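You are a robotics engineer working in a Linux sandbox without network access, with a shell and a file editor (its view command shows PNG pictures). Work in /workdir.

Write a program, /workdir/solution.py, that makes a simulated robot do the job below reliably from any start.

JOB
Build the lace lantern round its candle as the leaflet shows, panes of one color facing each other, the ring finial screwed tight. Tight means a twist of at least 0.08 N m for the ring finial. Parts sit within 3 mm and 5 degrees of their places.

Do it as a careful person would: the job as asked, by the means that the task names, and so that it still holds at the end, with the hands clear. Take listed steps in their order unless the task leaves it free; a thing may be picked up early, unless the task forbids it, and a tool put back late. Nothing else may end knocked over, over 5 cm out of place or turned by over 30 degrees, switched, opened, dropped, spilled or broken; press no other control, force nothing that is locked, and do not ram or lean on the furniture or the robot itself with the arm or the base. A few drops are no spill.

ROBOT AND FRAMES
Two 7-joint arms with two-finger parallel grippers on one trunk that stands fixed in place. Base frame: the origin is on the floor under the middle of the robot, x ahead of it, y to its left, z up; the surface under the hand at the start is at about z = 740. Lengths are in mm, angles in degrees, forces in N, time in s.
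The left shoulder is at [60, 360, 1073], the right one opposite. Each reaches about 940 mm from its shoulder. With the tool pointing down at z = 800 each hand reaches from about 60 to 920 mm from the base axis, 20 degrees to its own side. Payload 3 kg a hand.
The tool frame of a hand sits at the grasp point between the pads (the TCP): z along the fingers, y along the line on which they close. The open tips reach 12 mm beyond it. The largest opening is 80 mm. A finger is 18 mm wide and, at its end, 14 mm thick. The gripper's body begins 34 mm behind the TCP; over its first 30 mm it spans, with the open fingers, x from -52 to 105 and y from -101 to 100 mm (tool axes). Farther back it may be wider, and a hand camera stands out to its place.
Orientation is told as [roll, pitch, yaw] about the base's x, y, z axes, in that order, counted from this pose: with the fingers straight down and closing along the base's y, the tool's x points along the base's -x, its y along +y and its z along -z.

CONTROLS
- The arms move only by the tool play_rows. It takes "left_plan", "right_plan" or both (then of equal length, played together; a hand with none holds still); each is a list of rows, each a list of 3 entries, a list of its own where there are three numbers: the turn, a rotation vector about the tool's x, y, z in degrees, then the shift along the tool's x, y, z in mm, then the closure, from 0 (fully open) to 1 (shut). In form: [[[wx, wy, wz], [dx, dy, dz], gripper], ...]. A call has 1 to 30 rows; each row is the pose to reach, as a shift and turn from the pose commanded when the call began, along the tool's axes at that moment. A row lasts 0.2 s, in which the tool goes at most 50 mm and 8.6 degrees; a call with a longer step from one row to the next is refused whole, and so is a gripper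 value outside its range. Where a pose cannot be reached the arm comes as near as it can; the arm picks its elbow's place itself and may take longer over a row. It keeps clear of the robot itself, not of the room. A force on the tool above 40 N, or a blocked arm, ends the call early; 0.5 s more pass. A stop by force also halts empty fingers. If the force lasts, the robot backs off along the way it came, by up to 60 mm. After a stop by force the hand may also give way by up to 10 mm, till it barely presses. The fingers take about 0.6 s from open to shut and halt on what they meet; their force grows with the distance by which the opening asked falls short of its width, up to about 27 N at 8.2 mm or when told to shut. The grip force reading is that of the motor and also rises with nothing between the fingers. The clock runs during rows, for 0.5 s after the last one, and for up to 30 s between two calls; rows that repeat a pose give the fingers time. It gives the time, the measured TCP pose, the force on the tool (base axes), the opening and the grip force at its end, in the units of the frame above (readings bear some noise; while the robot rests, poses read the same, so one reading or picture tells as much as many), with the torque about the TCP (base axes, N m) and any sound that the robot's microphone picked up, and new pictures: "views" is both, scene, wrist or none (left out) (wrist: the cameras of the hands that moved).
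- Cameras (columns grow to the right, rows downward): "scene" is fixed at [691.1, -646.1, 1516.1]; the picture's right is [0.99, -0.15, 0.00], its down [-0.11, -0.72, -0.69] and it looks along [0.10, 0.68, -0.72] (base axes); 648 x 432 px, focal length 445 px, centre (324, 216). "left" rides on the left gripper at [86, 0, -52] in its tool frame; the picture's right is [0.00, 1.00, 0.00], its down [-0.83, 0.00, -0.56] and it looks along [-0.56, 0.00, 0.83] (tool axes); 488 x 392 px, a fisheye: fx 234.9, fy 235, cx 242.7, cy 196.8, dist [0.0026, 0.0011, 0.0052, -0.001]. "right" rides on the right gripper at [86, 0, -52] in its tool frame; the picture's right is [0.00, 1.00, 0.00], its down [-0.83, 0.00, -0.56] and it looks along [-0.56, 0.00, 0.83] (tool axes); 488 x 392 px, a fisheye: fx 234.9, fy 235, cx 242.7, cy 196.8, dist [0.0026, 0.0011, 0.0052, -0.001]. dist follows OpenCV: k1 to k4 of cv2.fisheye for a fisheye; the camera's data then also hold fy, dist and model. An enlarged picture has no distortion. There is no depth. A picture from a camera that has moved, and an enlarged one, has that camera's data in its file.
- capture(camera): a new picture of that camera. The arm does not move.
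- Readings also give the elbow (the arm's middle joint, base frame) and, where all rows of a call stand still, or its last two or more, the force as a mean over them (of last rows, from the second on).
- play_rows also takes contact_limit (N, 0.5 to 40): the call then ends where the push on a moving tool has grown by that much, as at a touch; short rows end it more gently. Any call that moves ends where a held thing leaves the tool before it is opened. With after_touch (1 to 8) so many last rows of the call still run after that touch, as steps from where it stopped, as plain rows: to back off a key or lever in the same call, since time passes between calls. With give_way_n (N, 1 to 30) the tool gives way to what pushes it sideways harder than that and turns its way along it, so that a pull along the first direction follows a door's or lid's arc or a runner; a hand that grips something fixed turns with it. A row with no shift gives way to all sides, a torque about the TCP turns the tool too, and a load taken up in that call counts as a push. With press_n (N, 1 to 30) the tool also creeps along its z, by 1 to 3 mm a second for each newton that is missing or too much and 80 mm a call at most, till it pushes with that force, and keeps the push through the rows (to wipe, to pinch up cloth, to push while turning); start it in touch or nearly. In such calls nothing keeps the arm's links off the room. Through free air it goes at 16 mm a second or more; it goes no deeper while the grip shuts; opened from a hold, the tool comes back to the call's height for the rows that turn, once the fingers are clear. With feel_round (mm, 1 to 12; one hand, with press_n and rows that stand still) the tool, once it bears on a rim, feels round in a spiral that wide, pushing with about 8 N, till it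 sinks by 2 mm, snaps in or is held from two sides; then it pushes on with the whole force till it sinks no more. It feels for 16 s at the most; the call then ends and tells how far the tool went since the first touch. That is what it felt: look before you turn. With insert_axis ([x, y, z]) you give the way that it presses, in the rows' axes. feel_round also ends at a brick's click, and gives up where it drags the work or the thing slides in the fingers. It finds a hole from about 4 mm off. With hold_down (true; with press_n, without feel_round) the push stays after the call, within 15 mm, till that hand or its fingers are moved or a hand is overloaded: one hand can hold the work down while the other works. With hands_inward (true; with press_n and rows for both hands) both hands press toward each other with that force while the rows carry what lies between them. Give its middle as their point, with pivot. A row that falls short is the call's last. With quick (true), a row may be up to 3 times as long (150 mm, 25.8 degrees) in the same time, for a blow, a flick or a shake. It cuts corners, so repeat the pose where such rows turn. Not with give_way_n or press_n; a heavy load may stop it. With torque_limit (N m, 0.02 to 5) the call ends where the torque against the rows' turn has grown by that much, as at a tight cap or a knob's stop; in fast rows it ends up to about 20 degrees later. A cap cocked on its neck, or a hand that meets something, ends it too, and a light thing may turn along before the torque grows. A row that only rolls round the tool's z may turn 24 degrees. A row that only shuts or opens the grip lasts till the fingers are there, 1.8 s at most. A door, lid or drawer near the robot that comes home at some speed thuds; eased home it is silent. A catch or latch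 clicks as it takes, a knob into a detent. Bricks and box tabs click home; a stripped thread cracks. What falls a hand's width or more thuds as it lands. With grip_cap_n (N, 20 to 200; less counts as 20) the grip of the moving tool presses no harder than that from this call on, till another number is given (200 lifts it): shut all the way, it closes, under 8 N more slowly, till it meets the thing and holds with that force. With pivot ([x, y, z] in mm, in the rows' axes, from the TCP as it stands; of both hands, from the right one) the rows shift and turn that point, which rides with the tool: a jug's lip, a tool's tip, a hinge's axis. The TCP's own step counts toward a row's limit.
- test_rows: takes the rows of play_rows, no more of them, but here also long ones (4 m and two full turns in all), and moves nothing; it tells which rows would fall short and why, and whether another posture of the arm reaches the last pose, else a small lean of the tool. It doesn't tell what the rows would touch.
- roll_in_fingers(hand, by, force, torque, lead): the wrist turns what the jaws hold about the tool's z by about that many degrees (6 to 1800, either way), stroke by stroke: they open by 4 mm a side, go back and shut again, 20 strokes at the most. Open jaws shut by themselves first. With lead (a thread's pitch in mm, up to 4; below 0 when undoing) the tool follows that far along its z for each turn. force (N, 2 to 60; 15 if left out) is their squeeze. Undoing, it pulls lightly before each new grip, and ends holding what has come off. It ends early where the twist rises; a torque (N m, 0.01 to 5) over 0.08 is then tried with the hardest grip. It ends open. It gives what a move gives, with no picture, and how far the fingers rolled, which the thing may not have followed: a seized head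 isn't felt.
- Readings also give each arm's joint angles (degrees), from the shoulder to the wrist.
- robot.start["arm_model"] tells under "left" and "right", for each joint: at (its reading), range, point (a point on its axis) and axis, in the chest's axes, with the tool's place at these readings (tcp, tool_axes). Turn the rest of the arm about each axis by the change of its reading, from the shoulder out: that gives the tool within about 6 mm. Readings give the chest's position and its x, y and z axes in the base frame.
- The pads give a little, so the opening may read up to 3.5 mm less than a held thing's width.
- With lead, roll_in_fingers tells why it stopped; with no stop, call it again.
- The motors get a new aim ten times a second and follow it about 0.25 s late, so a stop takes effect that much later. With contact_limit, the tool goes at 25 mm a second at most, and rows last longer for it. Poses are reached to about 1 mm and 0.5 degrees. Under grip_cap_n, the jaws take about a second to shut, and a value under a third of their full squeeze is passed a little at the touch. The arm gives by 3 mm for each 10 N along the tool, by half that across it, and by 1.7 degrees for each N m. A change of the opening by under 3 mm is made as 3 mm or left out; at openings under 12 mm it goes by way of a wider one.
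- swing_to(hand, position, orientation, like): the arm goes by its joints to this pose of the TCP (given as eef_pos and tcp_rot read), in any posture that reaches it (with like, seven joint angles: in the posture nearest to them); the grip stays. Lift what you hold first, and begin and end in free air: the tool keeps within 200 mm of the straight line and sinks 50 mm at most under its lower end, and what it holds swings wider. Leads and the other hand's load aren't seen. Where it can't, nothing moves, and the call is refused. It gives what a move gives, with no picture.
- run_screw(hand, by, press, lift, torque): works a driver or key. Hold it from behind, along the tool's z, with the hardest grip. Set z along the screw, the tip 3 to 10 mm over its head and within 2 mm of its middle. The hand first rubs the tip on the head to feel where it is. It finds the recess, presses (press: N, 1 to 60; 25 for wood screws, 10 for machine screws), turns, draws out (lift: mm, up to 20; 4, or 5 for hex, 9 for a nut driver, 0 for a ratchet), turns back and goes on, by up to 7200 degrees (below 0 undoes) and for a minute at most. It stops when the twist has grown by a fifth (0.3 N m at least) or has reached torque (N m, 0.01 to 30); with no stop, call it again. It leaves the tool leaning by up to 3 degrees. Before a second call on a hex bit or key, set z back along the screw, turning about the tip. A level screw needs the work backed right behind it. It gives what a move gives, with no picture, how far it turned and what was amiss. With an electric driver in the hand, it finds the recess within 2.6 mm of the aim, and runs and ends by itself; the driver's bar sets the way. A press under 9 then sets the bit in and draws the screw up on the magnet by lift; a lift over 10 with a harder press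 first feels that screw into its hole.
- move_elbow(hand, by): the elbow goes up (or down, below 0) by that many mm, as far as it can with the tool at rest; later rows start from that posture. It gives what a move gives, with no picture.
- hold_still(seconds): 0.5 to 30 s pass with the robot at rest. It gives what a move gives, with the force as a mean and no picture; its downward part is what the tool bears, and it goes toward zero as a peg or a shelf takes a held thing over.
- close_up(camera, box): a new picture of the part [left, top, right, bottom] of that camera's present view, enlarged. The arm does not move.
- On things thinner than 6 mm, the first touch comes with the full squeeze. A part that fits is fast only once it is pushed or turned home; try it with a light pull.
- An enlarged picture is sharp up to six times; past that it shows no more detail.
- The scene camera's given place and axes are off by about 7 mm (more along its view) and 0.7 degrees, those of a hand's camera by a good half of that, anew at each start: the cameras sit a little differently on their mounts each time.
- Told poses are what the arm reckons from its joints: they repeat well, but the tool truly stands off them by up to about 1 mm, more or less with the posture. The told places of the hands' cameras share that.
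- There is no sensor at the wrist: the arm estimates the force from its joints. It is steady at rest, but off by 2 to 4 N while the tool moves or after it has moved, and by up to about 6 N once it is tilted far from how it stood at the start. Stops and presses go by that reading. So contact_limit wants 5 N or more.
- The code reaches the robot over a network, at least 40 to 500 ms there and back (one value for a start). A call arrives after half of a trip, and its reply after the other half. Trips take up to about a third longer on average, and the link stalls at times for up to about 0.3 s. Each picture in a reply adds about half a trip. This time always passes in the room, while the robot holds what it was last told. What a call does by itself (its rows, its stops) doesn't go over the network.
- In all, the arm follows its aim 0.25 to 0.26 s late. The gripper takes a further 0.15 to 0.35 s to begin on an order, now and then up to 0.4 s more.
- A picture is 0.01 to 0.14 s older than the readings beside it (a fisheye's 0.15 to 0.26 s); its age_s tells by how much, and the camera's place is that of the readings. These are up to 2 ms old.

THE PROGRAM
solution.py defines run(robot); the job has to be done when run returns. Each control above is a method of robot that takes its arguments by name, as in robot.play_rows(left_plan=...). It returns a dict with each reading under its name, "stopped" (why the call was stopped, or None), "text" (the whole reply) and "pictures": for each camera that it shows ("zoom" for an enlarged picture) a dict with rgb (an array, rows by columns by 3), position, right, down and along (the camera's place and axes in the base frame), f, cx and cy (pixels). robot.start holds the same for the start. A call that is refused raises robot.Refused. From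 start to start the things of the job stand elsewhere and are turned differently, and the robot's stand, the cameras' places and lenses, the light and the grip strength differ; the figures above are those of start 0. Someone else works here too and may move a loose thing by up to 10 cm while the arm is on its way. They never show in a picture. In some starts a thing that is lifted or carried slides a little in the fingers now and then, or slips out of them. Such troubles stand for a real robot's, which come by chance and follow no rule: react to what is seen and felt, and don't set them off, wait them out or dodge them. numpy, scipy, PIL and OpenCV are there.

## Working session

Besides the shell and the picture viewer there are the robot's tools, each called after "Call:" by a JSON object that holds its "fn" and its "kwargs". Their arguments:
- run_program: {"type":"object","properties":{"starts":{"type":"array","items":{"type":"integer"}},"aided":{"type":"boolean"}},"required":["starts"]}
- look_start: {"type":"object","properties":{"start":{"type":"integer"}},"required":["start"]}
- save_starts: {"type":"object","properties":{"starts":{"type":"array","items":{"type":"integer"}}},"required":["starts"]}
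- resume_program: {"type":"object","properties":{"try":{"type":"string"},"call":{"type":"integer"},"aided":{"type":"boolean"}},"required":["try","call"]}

Start 0 reads:
t: 0.0
left_eef_pos: [592.4, 215.1, 1063.4]
left_tcp_rot: [0.0, 0.0, 0.0]
left_contact_force: [0.0, 0.0, 0.0]
left_torque: [0.0, 0.0, 0.0]
left_gripper_width: 80.0
left_grasp_force: 0.0
left_joint angles: [9.5, 1.2, 5.8, 118.3, -0.1, 60.5, 15.3]
left_elbow: [146.0, 336.9, 1387.1]
right_eef_pos: [613.7, -229.3, 1061.7]
right_tcp_rot: [0.0, -0.1, -0.1]
right_contact_force: [0.0, 0.0, 0.0]
right_torque: [0.0, 0.0, 0.0]
right_gripper_width: 80.0
right_grasp_force: 0.0
right_joint angles: [8.2, 4.1, 5.2, 114.9, -0.4, 61.0, 13.6]
right_elbow: [162.0, -338.1, 1382.2]
chest position: [-0.1, 0.1, 1073.1]
chest axes: [[1.0, 0.0, 0.0], [0.0, 1.0, 0.0], [0.0, 0.0, 1.0]]
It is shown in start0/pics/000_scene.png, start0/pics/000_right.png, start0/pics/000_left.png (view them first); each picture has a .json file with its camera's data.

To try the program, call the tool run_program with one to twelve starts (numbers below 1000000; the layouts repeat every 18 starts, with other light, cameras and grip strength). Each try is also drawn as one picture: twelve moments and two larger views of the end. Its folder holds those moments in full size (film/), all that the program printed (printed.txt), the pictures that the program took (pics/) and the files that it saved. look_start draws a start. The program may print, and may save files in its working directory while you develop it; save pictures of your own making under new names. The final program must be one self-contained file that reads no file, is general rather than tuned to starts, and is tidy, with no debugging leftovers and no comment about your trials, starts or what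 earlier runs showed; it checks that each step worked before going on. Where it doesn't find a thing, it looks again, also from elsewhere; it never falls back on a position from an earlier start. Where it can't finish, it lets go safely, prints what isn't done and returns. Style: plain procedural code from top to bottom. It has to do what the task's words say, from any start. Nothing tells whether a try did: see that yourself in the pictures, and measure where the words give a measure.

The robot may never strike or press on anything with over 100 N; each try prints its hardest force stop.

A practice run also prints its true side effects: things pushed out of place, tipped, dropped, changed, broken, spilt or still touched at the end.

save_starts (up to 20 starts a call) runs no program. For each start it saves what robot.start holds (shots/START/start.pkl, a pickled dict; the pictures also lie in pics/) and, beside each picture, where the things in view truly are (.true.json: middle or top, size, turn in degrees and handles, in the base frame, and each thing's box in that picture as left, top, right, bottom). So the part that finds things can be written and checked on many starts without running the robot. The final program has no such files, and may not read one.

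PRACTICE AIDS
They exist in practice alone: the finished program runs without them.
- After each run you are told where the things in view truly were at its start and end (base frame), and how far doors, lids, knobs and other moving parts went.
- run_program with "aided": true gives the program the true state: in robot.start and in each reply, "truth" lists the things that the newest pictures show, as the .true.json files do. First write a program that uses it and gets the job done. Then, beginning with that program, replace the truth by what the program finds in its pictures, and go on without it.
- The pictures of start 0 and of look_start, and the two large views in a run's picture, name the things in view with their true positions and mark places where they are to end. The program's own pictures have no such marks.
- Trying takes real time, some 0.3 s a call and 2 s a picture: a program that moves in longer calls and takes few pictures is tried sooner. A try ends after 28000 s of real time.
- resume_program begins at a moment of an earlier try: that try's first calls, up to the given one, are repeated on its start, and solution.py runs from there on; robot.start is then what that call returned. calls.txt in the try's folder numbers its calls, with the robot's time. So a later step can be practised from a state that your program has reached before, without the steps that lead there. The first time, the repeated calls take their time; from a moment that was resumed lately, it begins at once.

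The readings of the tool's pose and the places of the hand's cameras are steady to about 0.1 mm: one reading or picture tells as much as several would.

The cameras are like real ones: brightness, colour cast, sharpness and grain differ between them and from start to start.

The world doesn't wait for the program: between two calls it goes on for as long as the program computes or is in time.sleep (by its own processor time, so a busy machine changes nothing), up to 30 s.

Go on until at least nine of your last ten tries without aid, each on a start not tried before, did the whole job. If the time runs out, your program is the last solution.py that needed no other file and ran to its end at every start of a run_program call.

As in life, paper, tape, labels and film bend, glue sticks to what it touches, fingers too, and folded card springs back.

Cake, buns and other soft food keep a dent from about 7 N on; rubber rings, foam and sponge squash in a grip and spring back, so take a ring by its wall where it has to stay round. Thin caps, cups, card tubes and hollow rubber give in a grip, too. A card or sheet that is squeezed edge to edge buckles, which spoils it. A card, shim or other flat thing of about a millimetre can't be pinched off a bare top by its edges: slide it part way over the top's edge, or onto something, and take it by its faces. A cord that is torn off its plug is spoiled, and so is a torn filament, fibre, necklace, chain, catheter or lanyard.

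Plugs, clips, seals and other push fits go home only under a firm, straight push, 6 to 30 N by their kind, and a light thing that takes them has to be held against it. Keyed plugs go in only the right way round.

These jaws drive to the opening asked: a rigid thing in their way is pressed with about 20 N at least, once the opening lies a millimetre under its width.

```bash
cd /workdir; ls -laR . | head -50; cat start0/pics/*.json; nproc; free -g; python3 -V; pip list 2>/dev/null
```

```text
.:
total 16
drwxr-xr-x  4 agent agent 4096 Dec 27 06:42 .
drwxr-xr-x 22 root  root  4096 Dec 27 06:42 ..
drwxr-xr-x  2 agent agent 4096 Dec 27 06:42 pics
drwxr-xr-x  3 agent agent 4096 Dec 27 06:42 start0

./pics:
total 8
drwxr-xr-x 2 agent agent 4096 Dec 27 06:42 .
drwxr-xr-x 4 agent agent 4096 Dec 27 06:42 ..

./start0:
total 12
drwxr-xr-x 3 agent agent 4096 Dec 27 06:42 .
drwxr-xr-x 4 agent agent 4096 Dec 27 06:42 ..
drwxr-xr-x 2 agent agent 4096 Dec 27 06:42 pics

./start0/pics:
total 988
drwxr-xr-x 2 agent agent   4096 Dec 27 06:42 .
drwxr-xr-x 3 agent agent   4096 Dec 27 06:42 ..
-rw-r--r-- 1 agent agent    270 Jan  1  1970 000_left.json
-rw-r--r-- 1 agent agent 264857 Jan  1  1970 000_left.png
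-rw-r--r-- 1 agent agent    269 Jan  1  1970 000_right.json
-rw-r--r-- 1 agent agent 283880 Jan  1  1970 000_right.png
-rw-r--r-- 1 agent agent    197 Jan  1  1970 000_scene.json
-rw-r--r-- 1 agent agent 435223 Jan  1  1970 000_scene.png
{"position": [506.0, 214.7, 1114.7], "right": [-0.0008, 1.0, -0.0021], "down": [0.8263, 0.0018, 0.5631], "along": [0.5632, -0.0013, -0.8264], "f": 234.9, "cx": 242.7, "cy": 196.8, "fy": 235.0, "dist": [0.0026, 0.0011, 0.0052, -0.001], "model": "fisheye", "age_s": 0.172}{"position": [526.7, -229.6, 1114.7], "right": [0.0003, 1.0, -0.002], "down": [0.8256, 0.0009, 0.5643], "along": [0.5643, -0.0018, -0.8256], "f": 234.9, "cx": 242.7, "cy": 196.8, "fy": 235.0, "dist": [0.0026, 0.0011, 0.0052, -0.001], "model": "fisheye", "age_s": 0.211}{"position": [691.1, -646.1, 1516.1], "right": [0.9889, -0.1484, 0.0], "down": [-0.1075, -0.7161, -0.6897], "along": [0.1024, 0.6821, -0.7241], "f": 445.3, "cx": 324.0, "cy": 216.0, "age_s": 0.037}2
               total        used        free      shared  buff/cache   available
Mem:               3           0           3           0           0           3
Swap:              0           0           0
Python 3.13.15
```

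View /workdir/start0/pics/000_scene.png

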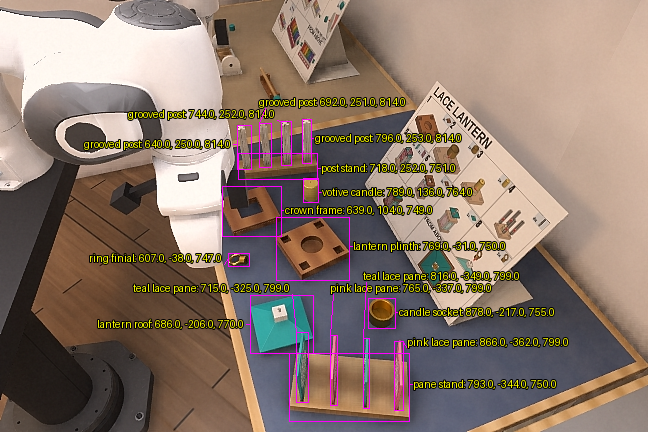

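View /workdir/start0/pics/000_right.png

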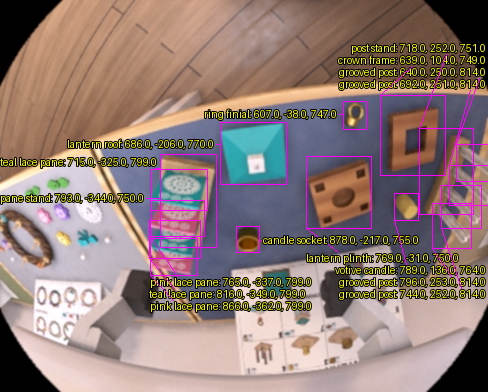

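View /workdir/start0/pics/000_left.png

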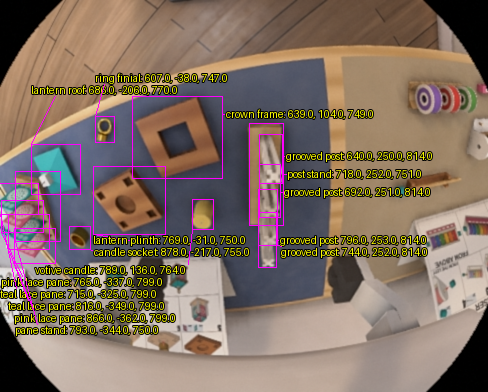

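Call:
{"fn": "save_starts", "kwargs": {"starts": [0,1,2,3,4,5,6,7,8,9,10,11,12,13,14,15,16,17]}}

```text
shots/0: start.pkl, pics/000_scene.true.json, pics/000_right.true.json, pics/000_left.true.json
shots/1: start.pkl, pics/000_scene.true.json, pics/000_right.true.json, pics/000_left.true.json
shots/2: start.pkl, pics/000_scene.true.json, pics/000_right.true.json, pics/000_left.true.json
shots/3: start.pkl, pics/000_scene.true.json, pics/000_right.true.json, pics/000_left.true.json
shots/4: start.pkl, pics/000_scene.true.json, pics/000_right.true.json, pics/000_left.true.json
shots/5: start.pkl, pics/000_scene.true.json, pics/000_right.true.json, pics/000_left.true.json
shots/6: start.pkl, pics/000_scene.true.json, pics/000_right.true.json, pics/000_left.true.json
shots/7: start.pkl, pics/000_scene.true.json, pics/000_right.true.json, pics/000_left.true.json
shots/8: start.pkl, pics/000_scene.true.json, pics/000_right.true.json, pics/000_left.true.json
shots/9: start.pkl, pics/000_scene.true.json, pics/000_right.true.json, pics/000_left.true.json
shots/10: start.pkl, pics/000_scene.true.json, pics/000_right.true.json, pics/000_left.true.json
shots/11: start.pkl, pics/000_scene.true.json, pics/000_right.true.json, pics/000_left.true.json
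shots/12: start.pkl, pics/000_scene.true.json, pics/000_right.true.json, pics/000_left.true.json
shots/13: start.pkl, pics/000_scene.true.json, pics/000_right.true.json, pics/000_left.true.json
shots/14: start.pkl, pics/000_scene.true.json, pics/000_right.true.json, pics/000_left.true.json
shots/15: start.pkl, pics/000_scene.true.json, pics/000_right.true.json, pics/000_left.true.json
shots/16: start.pkl, pics/000_scene.true.json, pics/000_right.true.json, pics/000_left.true.json
shots/17: start.pkl, pics/000_scene.true.json, pics/000_right.true.json, pics/000_left.true.json
```

```bash
cd /workdir; ls -R shots | head -40; cat shots/0/pics/*scene*.true.json; python3 -c "
import numpy, scipy, cv2, PIL; print(numpy.__version__, scipy.__version__, cv2.__version__, PIL.__version__)"; python3 -c "import torch" ; python3 -c "import matplotlib"; python3 -c "import sklearn"; which gcc g++
```

```text
shots:
0
1
10
11
12
13
14
15
16
17
2
3
4
5
6
7
8
9

shots/0:
pics
start.pkl

shots/0/pics:
000_left.json
000_left.png
000_left.true.json
000_right.json
000_right.png
000_right.true.json
000_scene.json
000_scene.png
000_scene.true.json

shots/1:
pics
start.pkl

shots/1/pics:
{"time_s": 0.0, "things": [{"name": "lantern plinth", "centre": [769.0, -31.0, 750.0], "size": [118.0, 118.0, 20.0], "yaw": -68.0, "tilt": 0, "foot_top_z": [740.0, 760.0], "box": [276, 217, 349, 280]}, {"name": "candle socket", "centre": [878.0, -217.0, 755.0], "size": [48.0, 48.0, 30.0], "yaw": -27.0, "tilt": 0, "foot_top_z": [740.0, 770.0], "box": [368, 298, 395, 328]}, {"name": "votive candle", "centre": [789.0, 136.0, 764.0], "size": [37.0, 37.0, 48.0], "yaw": 160.0, "tilt": 0, "foot_top_z": [740.0, 788.0], "box": [303, 178, 318, 202]}, {"name": "grooved post", "centre": [796.0, 253.0, 814.0], "size": [18.0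, 18.0, 136.0], "yaw": -89.0, "tilt": 0, "foot_top_z": [746.0, 882.0], "box": [302, 119, 311, 163]}, {"name": "grooved post", "centre": [744.0, 252.0, 814.0], "size": [18.0, 18.0, 136.0], "yaw": -89.0, "tilt": 0, "foot_top_z": [746.0, 882.0], "box": [281, 121, 291, 165]}, {"name": "grooved post", "centre": [692.0, 251.0, 814.0], "size": [18.0, 18.0, 136.0], "yaw": -89.0, "tilt": 0, "foot_top_z": [746.0, 882.0], "box": [259, 123, 271, 167]}, {"name": "grooved post", "centre": [640.0, 250.0, 814.0], "size": [18.0, 18.0, 136.0], "yaw": -89.0, "tilt": 0, "foot_top_z": [746.0, 882.0], "box": [237, 125, 251, 169]}, {"name": "pink lace pane", "centre": [765.0, -337.0, 799.0], "size": [73.0, 4.0, 109.0], "yaw": -104.0, "tilt": 3, "foot_top_z": [745.0, 854.0], "box": [330, 335, 337, 405]}, {"name": "teal lace pane", "centre": [715.0, -325.0, 799.0], "size": [73.0, 4.0, 109.0], "yaw": -104.0, "tilt": 3, "foot_top_z": [745.0, 854.0], "box": [296, 332, 308, 402]}, {"name": "teal lace pane", "centre": [816.0, -349.0, 799.0], "size": [73.0, 4.0, 109.0], "yaw": -104.0, "tilt": 3, "foot_top_z": [745.0, 854.0], "box": [363, 338, 369, 408]}, {"name": "pink lace pane", "centre": [866.0, -362.0, 799.0], "size": [73.0, 4.0, 109.0], "yaw": -104.0, "tilt": 3, "foot_top_z": [745.0, 854.0], "box": [394, 341, 403, 410]}, {"name": "crown frame", "centre": [639.0, 104.0, 749.0], "size": [114.0, 114.0, 18.0], "yaw": -74.0, "tilt": 0, "foot_top_z": [740.0, 758.0], "box": [222, 186, 281, 236]}, {"name": "lantern roof", "centre": [686.0, -206.0, 770.0], "size": [100.0, 100.0, 61.0], "yaw": -82.0, "tilt": 0, "foot_top_z": [740.0, 801.0], "box": [250, 295, 313, 353]}, {"name": "ring finial", "centre": [607.0, -38.0, 747.0], "size": [34.0, 20.0, 43.0], "yaw": -113.0, "tilt": 104, "foot_top_z": [732.0, 762.0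], "box": [228, 253, 249, 266]}, {"name": "post stand", "centre": [718.0, 252.0, 751.0], "size": [200.0, 52.0, 22.0], "yaw": 1.0, "tilt": 0, "foot_top_z": [740.0, 762.0], "box": [238, 153, 317, 179]}, {"name": "pane stand", "centre": [793.0, -344.0, 750.0], "size": [196.0, 94.0, 20.0], "yaw": -14.0, "tilt": 0, "foot_top_z": [740.0, 760.0], "box": [289, 353, 409, 421]}]}2.3.5 1.16.1 4.12.0 12.3.0Traceback (most recent call last):
  File "<string>", line 1, in <module>
    import torch
ModuleNotFoundError: No module named 'torch'
Traceback (most recent call last):
  File "<string>", line 1, in <module>
    import matplotlib
ModuleNotFoundError: No module named 'matplotlib'
Traceback (most recent call last):
  File "<string>", line 1, in <module>
    import sklearn
ModuleNotFoundError: No module named 'sklearn'
which: no gcc in (/usr/local/sbin:/usr/local/bin:/usr/sbin:/usr/bin:/sbin:/bin)
which: no g++ in (/usr/local/sbin:/usr/local/bin:/usr/sbin:/usr/bin:/sbin:/bin)
```

```bash
cd /workdir; cat > dump.py <<'E'
import json,pickle,sys
for s in range(18):
    t=json.load(open(f'shots/{s}/pics/000_scene.true.json'))
    st=pickle.load(open(f'shots/{s}/start.pkl','rb'))
    print('---',s, st['left_eef_pos'], st['right_eef_pos'], st['pictures']['scene']['position'])
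    for th in t['things']:
        print('  ',th['name'],th['centre'],th['size'],th['yaw'],th['tilt'],th['foot_top_z'], {k:v for k,v in th.items() if k not in ('name','centre','size','yaw','tilt','foot_top_z','box')})
E
python3 dump.py | head -150; python3 - <<'E'
import pickle
st=pickle.load(open('/workdir/shots/0/start.pkl','rb'))
for k,v in st.items():
    if k!='pictures': print(k,v)
print({k:(v if k!='rgb' else v.shape) for k,v in st['pictures']['left'].items()})
E
```

```text
--- 0 [592.4, 215.1, 1063.4] [613.7, -229.3, 1061.7] [ 691.1 -646.1 1516.1]
   lantern plinth [769.0, -31.0, 750.0] [118.0, 118.0, 20.0] -68.0 0 [740.0, 760.0] {}
   candle socket [878.0, -217.0, 755.0] [48.0, 48.0, 30.0] -27.0 0 [740.0, 770.0] {}
   votive candle [789.0, 136.0, 764.0] [37.0, 37.0, 48.0] 160.0 0 [740.0, 788.0] {}
   grooved post [796.0, 253.0, 814.0] [18.0, 18.0, 136.0] -89.0 0 [746.0, 882.0] {}
   grooved post [744.0, 252.0, 814.0] [18.0, 18.0, 136.0] -89.0 0 [746.0, 882.0] {}
   grooved post [692.0, 251.0, 814.0] [18.0, 18.0, 136.0] -89.0 0 [746.0, 882.0] {}
   grooved post [640.0, 250.0, 814.0] [18.0, 18.0, 136.0] -89.0 0 [746.0, 882.0] {}
   pink lace pane [765.0, -337.0, 799.0] [73.0, 4.0, 109.0] -104.0 3 [745.0, 854.0] {}
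   teal lace pane [715.0, -325.0, 799.0] [73.0, 4.0, 109.0] -104.0 3 [745.0, 854.0] {}
   teal lace pane [816.0, -349.0, 799.0] [73.0, 4.0, 109.0] -104.0 3 [745.0, 854.0] {}
   pink lace pane [866.0, -362.0, 799.0] [73.0, 4.0, 109.0] -104.0 3 [745.0, 854.0] {}
   crown frame [639.0, 104.0, 749.0] [114.0, 114.0, 18.0] -74.0 0 [740.0, 758.0] {}
   lantern roof [686.0, -206.0, 770.0] [100.0, 100.0, 61.0] -82.0 0 [740.0, 801.0] {}
   ring finial [607.0, -38.0, 747.0] [34.0, 20.0, 43.0] -113.0 104 [732.0, 762.0] {}
   post stand [718.0, 252.0, 751.0] [200.0, 52.0, 22.0] 1.0 0 [740.0, 762.0] {}
   pane stand [793.0, -344.0, 750.0] [196.0, 94.0, 20.0] -14.0 0 [740.0, 760.0] {}
--- 1 [552.2, 203.6, 982.4] [616.4, -322.5, 985.4] [ 715.3 -804.1 1425.4]
   lantern plinth [782.0, -78.0, 750.0] [118.0, 118.0, 20.0] -79.0 0 [740.0, 760.0] {}
   candle socket [847.0, -219.0, 755.0] [48.0, 48.0, 30.0] -72.0 0 [740.0, 770.0] {}
   votive candle [900.0, 195.0, 764.0] [37.0, 37.0, 48.0] 59.0 0 [740.0, 788.0] {}
   grooved post [705.0, 131.0, 814.0] [18.0, 18.0, 136.0] -111.0 0 [746.0, 882.0] {}
   grooved post [656.0, 149.0, 814.0] [18.0, 18.0, 136.0] -111.0 0 [746.0, 882.0] {}
   grooved post [608.0, 168.0, 814.0] [18.0, 18.0, 136.0] -111.0 0 [746.0, 882.0] {}
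   grooved post [559.0, 187.0, 814.0] [18.0, 18.0, 136.0] -111.0 0 [746.0, 882.0] {}
   pink lace pane [743.0, -420.0, 799.0] [73.0, 4.0, 109.0] -77.0 3 [745.0, 854.0] {}
   teal lace pane [692.0, -431.0, 799.0] [73.0, 4.0, 109.0] -77.0 3 [745.0, 854.0] {}
   teal lace pane [794.0, -408.0, 799.0] [73.0, 4.0, 109.0] -77.0 3 [745.0, 854.0] {}
   pink lace pane [844.0, -396.0, 799.0] [73.0, 4.0, 109.0] -77.0 3 [745.0, 854.0] {}
   crown frame [639.0, 34.0, 749.0] [114.0, 114.0, 18.0] -74.0 0 [740.0, 758.0] {}
   lantern roof [692.0, -282.0, 770.0] [100.0, 100.0, 61.0] -83.0 0 [740.0, 801.0] {}
   ring finial [812.0, 114.0, 747.0] [34.0, 20.0, 43.0] -16.0 104 [732.0, 762.0] {}
   post stand [632.0, 159.0, 751.0] [200.0, 52.0, 22.0] -21.0 0 [740.0, 762.0] {}
   pane stand [771.0, -413.0, 750.0] [196.0, 94.0, 20.0] 13.0 0 [740.0, 760.0] {}
--- 2 [487.0, 171.6, 1071.4] [520.8, -343.1, 1045.9] [ 719.8 -721.9 1529.8]
   lantern plinth [791.0, -119.0, 750.0] [118.0, 118.0, 20.0] -111.0 0 [740.0, 760.0] {}
   candle socket [879.0, -254.0, 755.0] [48.0, 48.0, 30.0] -59.0 0 [740.0, 770.0] {}
   votive candle [810.0, 133.0, 764.0] [37.0, 37.0, 48.0] -31.0 0 [740.0, 788.0] {}
   grooved post [775.0, 226.0, 814.0] [18.0, 18.0, 136.0] -84.0 0 [746.0, 882.0] {}
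   grooved post [723.0, 220.0, 814.0] [18.0, 18.0, 136.0] -84.0 0 [746.0, 882.0] {}
   grooved post [672.0, 215.0, 814.0] [18.0, 18.0, 136.0] -84.0 0 [746.0, 882.0] {}
   grooved post [620.0, 209.0, 814.0] [18.0, 18.0, 136.0] -84.0 0 [746.0, 882.0] {}
   pink lace pane [759.0, -415.0, 799.0] [73.0, 4.0, 109.0] -85.0 3 [745.0, 854.0] {}
   teal lace pane [707.0, -420.0, 799.0] [73.0, 4.0, 109.0] -85.0 3 [745.0, 854.0] {}
   teal lace pane [810.0, -410.0, 799.0] [73.0, 4.0, 109.0] -85.0 3 [745.0, 854.0] {}
   pink lace pane [862.0, -406.0, 799.0] [73.0, 4.0, 109.0] -85.0 3 [745.0, 854.0] {}
   crown frame [639.0, 34.0, 749.0] [114.0, 114.0, 18.0] -74.0 0 [740.0, 758.0] {}
   lantern roof [686.0, -275.0, 770.0] [100.0, 100.0, 61.0] -86.0 0 [740.0, 801.0] {}
   ring finial [603.0, -126.0, 747.0] [34.0, 20.0, 43.0] -114.0 104 [732.0, 762.0] {}
   post stand [697.0, 218.0, 751.0] [200.0, 52.0, 22.0] 6.0 0 [740.0, 762.0] {}
   pane stand [787.0, -413.0, 750.0] [196.0, 94.0, 20.0] 5.0 0 [740.0, 760.0] {}
--- 3 [549.8, 108.3, 986.0] [466.0, -314.2, 1024.8] [ 637.  -864.4 1828.7]
   lantern plinth [767.0, -117.0, 750.0] [118.0, 118.0, 20.0] -47.0 0 [740.0, 760.0] {}
   candle socket [851.0, -227.0, 755.0] [48.0, 48.0, 30.0] 78.0 0 [740.0, 770.0] {}
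   votive candle [792.0, 133.0, 764.0] [37.0, 37.0, 48.0] 34.0 0 [740.0, 788.0] {}
   grooved post [735.0, 186.0, 814.0] [18.0, 18.0, 136.0] -65.0 0 [746.0, 882.0] {}
   grooved post [688.0, 164.0, 814.0] [18.0, 18.0, 136.0] -65.0 0 [746.0, 882.0] {}
   grooved post [640.0, 142.0, 814.0] [18.0, 18.0, 136.0] -65.0 0 [746.0, 882.0] {}
   grooved post [593.0, 120.0, 814.0] [18.0, 18.0, 136.0] -65.0 0 [746.0, 882.0] {}
   pink lace pane [783.0, -421.0, 799.0] [73.0, 4.0, 109.0] -54.0 3 [745.0, 854.0] {}
   teal lace pane [741.0, -451.0, 799.0] [73.0, 4.0, 109.0] -54.0 3 [745.0, 854.0] {}
   teal lace pane [825.0, -390.0, 799.0] [73.0, 4.0, 109.0] -54.0 3 [745.0, 854.0] {}
   pink lace pane [867.0, -359.0, 799.0] [73.0, 4.0, 109.0] -54.0 3 [745.0, 854.0] {}
   crown frame [663.0, 42.0, 749.0] [114.0, 114.0, 18.0] -43.0 0 [740.0, 758.0] {}
   lantern roof [693.0, -276.0, 770.0] [100.0, 100.0, 61.0] -63.0 0 [740.0, 801.0] {}
   ring finial [610.0, -173.0, 747.0] [34.0, 20.0, 43.0] -22.0 104 [732.0, 762.0] {}
   post stand [664.0, 153.0, 751.0] [200.0, 52.0, 22.0] 25.0 0 [740.0, 762.0] {}
   purple satin spool [535.0, 473.0, 774.0] [54.0, 54.0, 22.0] 11.0 90 [747.0, 801.0] {}
--- 4 [549.2, 167.0, 1068.4] [528.0, -321.3, 1072.8] [ 617.7 -795.6 1397.9]
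   lantern plinth [800.0, -132.0, 750.0] [118.0, 118.0, 20.0] -97.0 0 [740.0, 760.0] {}
   candle socket [874.0, -278.0, 755.0] [48.0, 48.0, 30.0] 177.0 0 [740.0, 770.0] {}
   votive candle [790.0, 99.0, 764.0] [37.0, 37.0, 48.0] 23.0 0 [740.0, 788.0] {}
   grooved post [754.0, 195.0, 814.0] [18.0, 18.0, 136.0] -85.0 0 [746.0, 882.0] {}
   grooved post [702.0, 190.0, 814.0] [18.0, 18.0, 136.0] -85.0 0 [746.0, 882.0] {}
   grooved post [650.0, 186.0, 814.0] [18.0, 18.0, 136.0] -85.0 0 [746.0, 882.0] {}
   grooved post [598.0, 181.0, 814.0] [18.0, 18.0, 136.0] -85.0 0 [746.0, 882.0] {}
   pink lace pane [754.0, -419.0, 799.0] [73.0, 4.0, 109.0] -82.0 3 [745.0, 854.0] {}
   teal lace pane [703.0, -425.0, 799.0] [73.0, 4.0, 109.0] -82.0 3 [745.0, 854.0] {}
   teal lace pane [806.0, -412.0, 799.0] [73.0, 4.0, 109.0] -82.0 3 [745.0, 854.0] {}
   pink lace pane [858.0, -405.0, 799.0] [73.0, 4.0, 109.0] -82.0 3 [745.0, 854.0] {}
   crown frame [635.0, 57.0, 749.0] [114.0, 114.0, 18.0] -57.0 0 [740.0, 758.0] {}
   lantern roof [686.0, -256.0, 770.0] [100.0, 100.0, 61.0] -88.0 0 [740.0, 801.0] {}
   ring finial [632.0, -142.0, 747.0] [34.0, 20.0, 43.0] 64.0 104 [732.0, 762.0] {}
   post stand [676.0, 188.0, 751.0] [200.0, 52.0, 22.0] 5.0 0 [740.0, 762.0] {}
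   pane stand [783.0, -415.0, 750.0] [196.0, 94.0, 20.0] 8.0 0 [740.0, 760.0] {}
--- 5 [563.2, 266.2, 999.9] [649.2, -168.8, 1040.5] [  546.3 -1011.5  1560.9]
   lantern plinth [780.0, 19.0, 750.0] [118.0, 118.0, 20.0] -44.0 0 [740.0, 760.0] {}
   candle socket [922.0, -137.0, 755.0] [48.0, 48.0, 30.0] 11.0 0 [740.0, 770.0] {}
   votive candle [786.0, 236.0, 764.0] [37.0, 37.0, 48.0] -64.0 0 [740.0, 788.0] {}
   grooved post [749.0, 353.0, 814.0] [18.0, 18.0, 136.0] -84.0 0 [746.0, 882.0] {}
   grooved post [697.0, 348.0, 814.0] [18.0, 18.0, 136.0] -84.0 0 [746.0, 882.0] {}
   grooved post [645.0, 342.0, 814.0] [18.0, 18.0, 136.0] -84.0 0 [746.0, 882.0] {}
   grooved post [593.0, 337.0, 814.0] [18.0, 18.0, 136.0] -84.0 0 [746.0, 882.0] {}
   pink lace pane [811.0, -268.0, 799.0] [73.0, 4.0, 109.0] -111.0 3 [745.0, 854.0] {}
   teal lace pane [762.0, -249.0, 799.0] [73.0, 4.0, 109.0] -111.0 3 [745.0, 854.0] {}
   teal lace pane [859.0, -287.0, 799.0] [73.0, 4.0, 109.0] -111.0 3 [745.0, 854.0] {}
   pink lace pane [908.0, -305.0, 799.0] [73.0, 4.0, 109.0] -111.0 3 [745.0, 854.0] {}
   crown frame [647.0, 168.0, 749.0] [114.0, 114.0, 18.0] -96.0 0 [740.0, 758.0] {}
   lantern roof [701.0, -84.0, 770.0] [100.0, 100.0, 61.0] -46.0 0 [740.0, 801.0] {}
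   ring finial [611.0, -30.0, 747.0] [34.0, 20.0, 43.0] -93.0 104 [732.0, 762.0] {}
   post stand [671.0, 345.0, 751.0] [200.0, 52.0, 22.0] 6.0 0 [740.0, 762.0] {}
   pane stand [837.0, -278.0, 750.0] [196.0, 94.0, 20.0] -21.0 0 [740.0, 760.0] {}
--- 6 [524.1, 218.0, 1033.9] [547.0, -271.0, 1072.3] [ 525.8 -723.  1914.3]
   lantern plinth [752.0, -44.0, 750.0] [118.0, 118.0, 20.0] -67.0 0 [740.0, 760.0] {}
   candle socket [838.0, -146.0, 755.0] [48.0, 48.0, 30.0] -66.0 0 [740.0, 770.0] {}
   votive candle [780.0, 257.0, 764.0] [37.0, 37.0, 48.0] 169.0 0 [740.0, 788.0] {}
   grooved post [734.0, 190.0, 814.0] [18.0, 18.0, 136.0] -102.0 0 [746.0, 882.0] {}
   grooved post [683.0, 201.0, 814.0] [18.0, 18.0, 136.0] -102.0 0 [746.0, 882.0] {}
   grooved post [632.0, 211.0, 814.0] [18.0, 18.0, 136.0] -102.0 0 [746.0, 882.0] {}
   grooved post [581.0, 222.0, 814.0] [18.0, 18.0, 136.0] -102.0 0 [746.0, 882.0] {}
   pink lace pane [793.0, -327.0, 799.0] [73.0, 4.0, 109.0] -104.0 3 [745.0, 854.0] {}
   teal lace pane [742.0, -314.0, 799.0] [73.0, 4.0, 109.0] -104.0 3 [745.0, 854.0] {}
   teal lace pane [843.0, -339.0, 799.0] [73.0, 4.0, 109.0] -104.0 3 [745.0, 854.0] {}
   pink lace pane [894.0, -351.0, 799.0] [73.0, 4.0, 109.0] -104.0 3 [745.0, 854.0] {}
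   crown frame [639.0, 104.0, 749.0] [114.0, 114.0, 18.0] -74.0 0 [740.0, 758.0] {}
   lantern roof [672.0, -175.0, 770.0] [100.0, 100.0, 61.0] -49.0 0 [740.0, 801.0] {}
   ring finial [794.0, 130.0, 747.0] [34.0, 20.0, 43.0] -122.0 104 [732.0, 762.0] {}
   post stand [657.0, 206.0, 751.0] [200.0, 52.0, 22.0] -12.0 0 [740.0, 762.0] {}
   purple satin spool [535.0, 544.0, 774.0] [54.0, 54.0, 22.0] 11.0 90 [747.0, 801.0] {}
--- 7 [549.1, 171.8, 1080.0] [577.2, -264.2, 1033.3] [ 816.  -748.3 1363. ]
   lantern plinth [758.0, -46.0, 750.0] [118.0, 118.0, 20.0] -61.0 0 [740.0, 760.0] {}
   candle socket [822.0, -157.0, 755.0] [48.0, 48.0, 30.0] -50.0 0 [740.0, 770.0] {}
   votive candle [823.0, 190.0, 764.0] [37.0, 37.0, 48.0] 42.0 0 [740.0, 788.0] {}
   grooved post [733.0, 261.0, 814.0] [18.0, 18.0, 136.0] -114.0 0 [746.0, 882.0] {}
   grooved post [686.0, 282.0, 814.0] [18.0, 18.0, 136.0] -114.0 0 [746.0, 882.0] {}
   grooved post [638.0, 304.0, 814.0] [18.0, 18.0, 136.0] -114.0 0 [746.0, 882.0] {}
   grooved post [591.0, 325.0, 814.0] [18.0, 18.0, 136.0] -114.0 0 [746.0, 882.0] {}
   pink lace pane [741.0, -350.0, 799.0] [73.0, 4.0, 109.0] -79.0 3 [745.0, 854.0] {}
   teal lace pane [690.0, -360.0, 799.0] [73.0, 4.0, 109.0] -79.0 3 [745.0, 854.0] {}
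   teal lace pane [792.0, -340.0, 799.0] [73.0, 4.0, 109.0] -79.0 3 [745.0, 854.0] {}
   pink lace pane [843.0, -330.0, 799.0] [73.0, 4.0, 109.0] -79.0 3 [745.0, 854.0] {}
   crown frame [652.0, 80.0, 749.0] [114.0, 114.0, 18.0] -51.0 0 [740.0, 758.0] {}
   lantern roof [692.0, -211.0, 770.0] [100.0, 100.0, 61.0] -83.0 0 [740.0, 801.0] {}
   ring finial [596.0, -26.0, 747.0] [34.0, 20.0, 43.0] -48.0 104 [732.0, 762.0] {}
   pane stand [769.0, -344.0, 750.0] [196.0, 94.0, 20.0] 11.0 0 [740.0, 760.0] {}
   post stand [662.0, 293.0, 751.0] [200.0, 52.0, 22.0] -24.0 0 [740.0, 762.0] {}
--- 8 [507.9, 224.8, 1085.6] [565.5, -225.5, 985.4] [ 270.9  671.7 1858.9]
   lantern plinth [756.0, 1.0, 750.0] [118.0, 118.0, 20.0] -102.0 0 [740.0, 760.0] {}
   candle socket [814.0, -153.0, 755.0] [48.0, 48.0, 30.0] -50.0 0 [740.0, 770.0] {}
   votive candle [757.0, 220.0, 764.0] [37.0, 37.0, 48.0] 76.0 0 [740.0, 788.0] {}
   grooved post [725.0, 343.0, 814.0] [18.0, 18.0, 136.0] -71.0 0 [746.0, 882.0] {}
   grooved post [675.0, 327.0, 814.0] [18.0, 18.0, 136.0] -71.0 0 [746.0, 882.0] {}
   grooved post [626.0, 310.0, 814.0] [18.0, 18.0, 136.0] -71.0 0 [746.0, 882.0] {}
   grooved post [577.0, 293.0, 814.0] [18.0, 18.0, 136.0] -71.0 0 [746.0, 882.0] {}
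   pink lace pane [705.0, -314.0, 799.0] [73.0, 4.0, 109.0] -79.0 3 [745.0, 854.0] {}
   teal lace pane [654.0, -324.0, 799.0] [73.0, 4.0, 109.0] -79.0 3 [745.0, 854.0] {}
   teal lace pane [756.0, -304.0, 799.0] [73.0, 4.0, 109.0] -79.0 3 [745.0, 854.0] {}
   pink lace pane [807.0, -294.0, 799.0] [73.0, 4.0, 109.0] -79.0 3 [745.0, 854.0] {}
   crown frame [610.0, 148.0, 749.0] [114.0, 114.0, 18.0] -85.0 0 [740.0, 758.0] {}
   lantern roof [627.0, -116.0, 770.0] [100.0, 100.0, 61.0] 23.0 0 [740.0, 801.0] {}
stopped None
text t: 0.0
left_eef_pos: [592.4, 215.1, 1063.4]
left_tcp_rot: [0.0, 0.0, 0.0]
left_contact_force: [0.0, 0.0, 0.0]
left_torque: [0.0, 0.0, 0.0]
left_gripper_width: 80.0
left_grasp_force: 0.0
left_joint angles: [9.5, 1.2, 5.8, 118.3, -0.1, 60.5, 15.3]
left_elbow: [146.0, 336.9, 1387.1]
right_eef_pos: [613.7, -229.3, 1061.7]
right_tcp_rot: [0.0, -0.1, -0.1]
right_contact_force: [0.0, 0.0, 0.0]
right_torque: [0.0, 0.0, 0.0]
right_gripper_width: 80.0
right_grasp_force: 0.0
right_joint angles: [8.2, 4.1, 5.2, 114.9, -0.4, 61.0, 13.6]
right_elbow: [162.0, -338.1, 1382.2]
chest position: [-0.1, 0.1, 1073.1]
chest axes: [[1.0, 0.0, 0.0], [0.0, 1.0, 0.0], [0.0, 0.0, 1.0]]
t 0.0
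left_eef_pos [592.4, 215.1, 1063.4]
left_tcp_rot [0.0, 0.0, 0.0]
left_contact_force [0.0, 0.0, 0.0]
left_torque [0.0, 0.0, 0.0]
left_gripper_width 80.0
left_grasp_force 0.0
left_joint angles [9.5, 1.2, 5.8, 118.3, -0.1, 60.5, 15.3]
left_elbow [146.0, 336.9, 1387.1]
right_eef_pos [613.7, -229.3, 1061.7]
right_tcp_rot [0.0, -0.1, -0.1]
right_contact_force [0.0, 0.0, 0.0]
right_torque [0.0, 0.0, 0.0]
right_gripper_width 80.0
right_grasp_force 0.0
right_joint angles [8.2, 4.1, 5.2, 114.9, -0.4, 61.0, 13.6]
right_elbow [162.0, -338.1, 1382.2]
chest position [-0.1, 0.1, 1073.1]
chest axes [[1.0, 0.0, 0.0], [0.0, 1.0, 0.0], [0.0, 0.0, 1.0]]
arm_model {'left': {'at': [9.48, 1.17, 5.78, 118.28, -0.12, 60.55, 15.32], 'range': [[-164.0, 164.0], [-99.0, 99.0], [-164.0, 164.0], [6.0, 174.0], [-164.0, 164.0], [-33.0, 179.0], [-209.0, 119.0]], 'point': [[60.0, 360.0, 0.0], [60.0, 360.0, 0.0], [66.4, 358.9, 315.9], [146.0, 337.2, 314.3], [507.6, 238.3, 197.3], [507.6, 238.3, 197.3], [592.5, 215.0, 90.3]], 'axis': [[0.0, 0.0, -1.0], [0.1648, 0.9863, 0.0], [-0.0202, 0.0034, -0.9998], [0.2632, 0.9647, -0.0021], [-0.8398, 0.2302, 0.4917], [0.2642, 0.9645, -0.0003], [0.0, 0.0003, 1.0]], 'slides': [False, False, False, False, False, False, False], 'tcp': [592.5, 215.0, -9.7], 'tool_axes': [[-1.0, 0.0, 0.0], [0.0, 1.0, -0.0003], [0.0, -0.0003, -1.0]]}, 'right': {'at': [8.23, 4.1, 5.16, 114.87, -0.43, 60.98, 13.64], 'range': [[-164.0, 164.0], [-99.0, 99.0], [-164.0, 164.0], [6.0, 174.0], [-164.0, 164.0], [-33.0, 179.0], [-209.0, 119.0]], 'point': [[60.0, -360.0, 0.0], [60.0, -360.0, 0.0], [82.4, -356.8, 315.2], [162.4, -337.7, 309.3], [528.0, -250.0, 195.6], [528.0, -250.0, 195.6], [613.7, -229.3, 88.7]], 'axis': [[0.0, 0.0, 1.0], [-0.1432, 0.9897, 0.0], [0.0708, 0.0103, 0.9974], [-0.2314, 0.9728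, 0.0064], [0.8505, 0.2055, -0.4841], [-0.235, 0.972, -0.0001], [0.0011, 0.0001, -1.0]], 'slides': [False, False, False, False, False, False, False], 'tcp': [613.8, -229.3, -11.3], 'tool_axes': [[-1.0, 0.0009, -0.0011], [0.0009, 1.0, 0.0001], [0.0011, 0.0001, -1.0]]}}
{'position': array([ 506. ,  214.7, 1114.7]), 'right': array([-8.0e-04,  1.0e+00, -2.1e-03]), 'down': array([0.8263, 0.0018, 0.5631]), 'along': array([ 0.5632, -0.0013, -0.8264]), 'f': 234.9, 'cx': 242.7, 'cy': 196.8, 'fy': 235.0, 'dist': array([ 0.0026,  0.0011,  0.0052, -0.001 ]), 'model': 'fisheye', 'age_s': 0.172, 'rgb': (392, 488, 3)}Traceback (most recent call last):
  File "/workdir/dump.py", line 7, in <module>
    print('  ',th['name'],th['centre'],th['size'],th['yaw'],th['tilt'],th['foot_top_z'], {k:v for k,v in th.items() if k not in ('name','centre','size','yaw','tilt','foot_top_z','box')})
    ~~~~~^^^^^^^^^^^^^^^^^^^^^^^^^^^^^^^^^^^^^^^^^^^^^^^^^^^^^^^^^^^^^^^^^^^^^^^^^^^^^^^^^^^^^^^^^^^^^^^^^^^^^^^^^^^^^^^^^^^^^^^^^^^^^^^^^^^^^^^^^^^^^^^^^^^^^^^^^^^^^^^^^^^^^^^^^^^^^^^^^
BrokenPipeError: [Errno 32] Broken pipe
```

```bash
cd /workdir; python3 - <<'E'
import cv2,numpy as np
for name,rng in (('a',range(0,9)),('b',range(9,18))):
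    ims=[cv2.imread(f'shots/{s}/pics/000_scene.png') for s in rng]
    m=np.vstack([np.hstack(ims[i*3:i*3+3]) for i in range(3)])
    cv2.imwrite(f'pics/scene_{name}.png',m)
E
```

```text
(no output)
```

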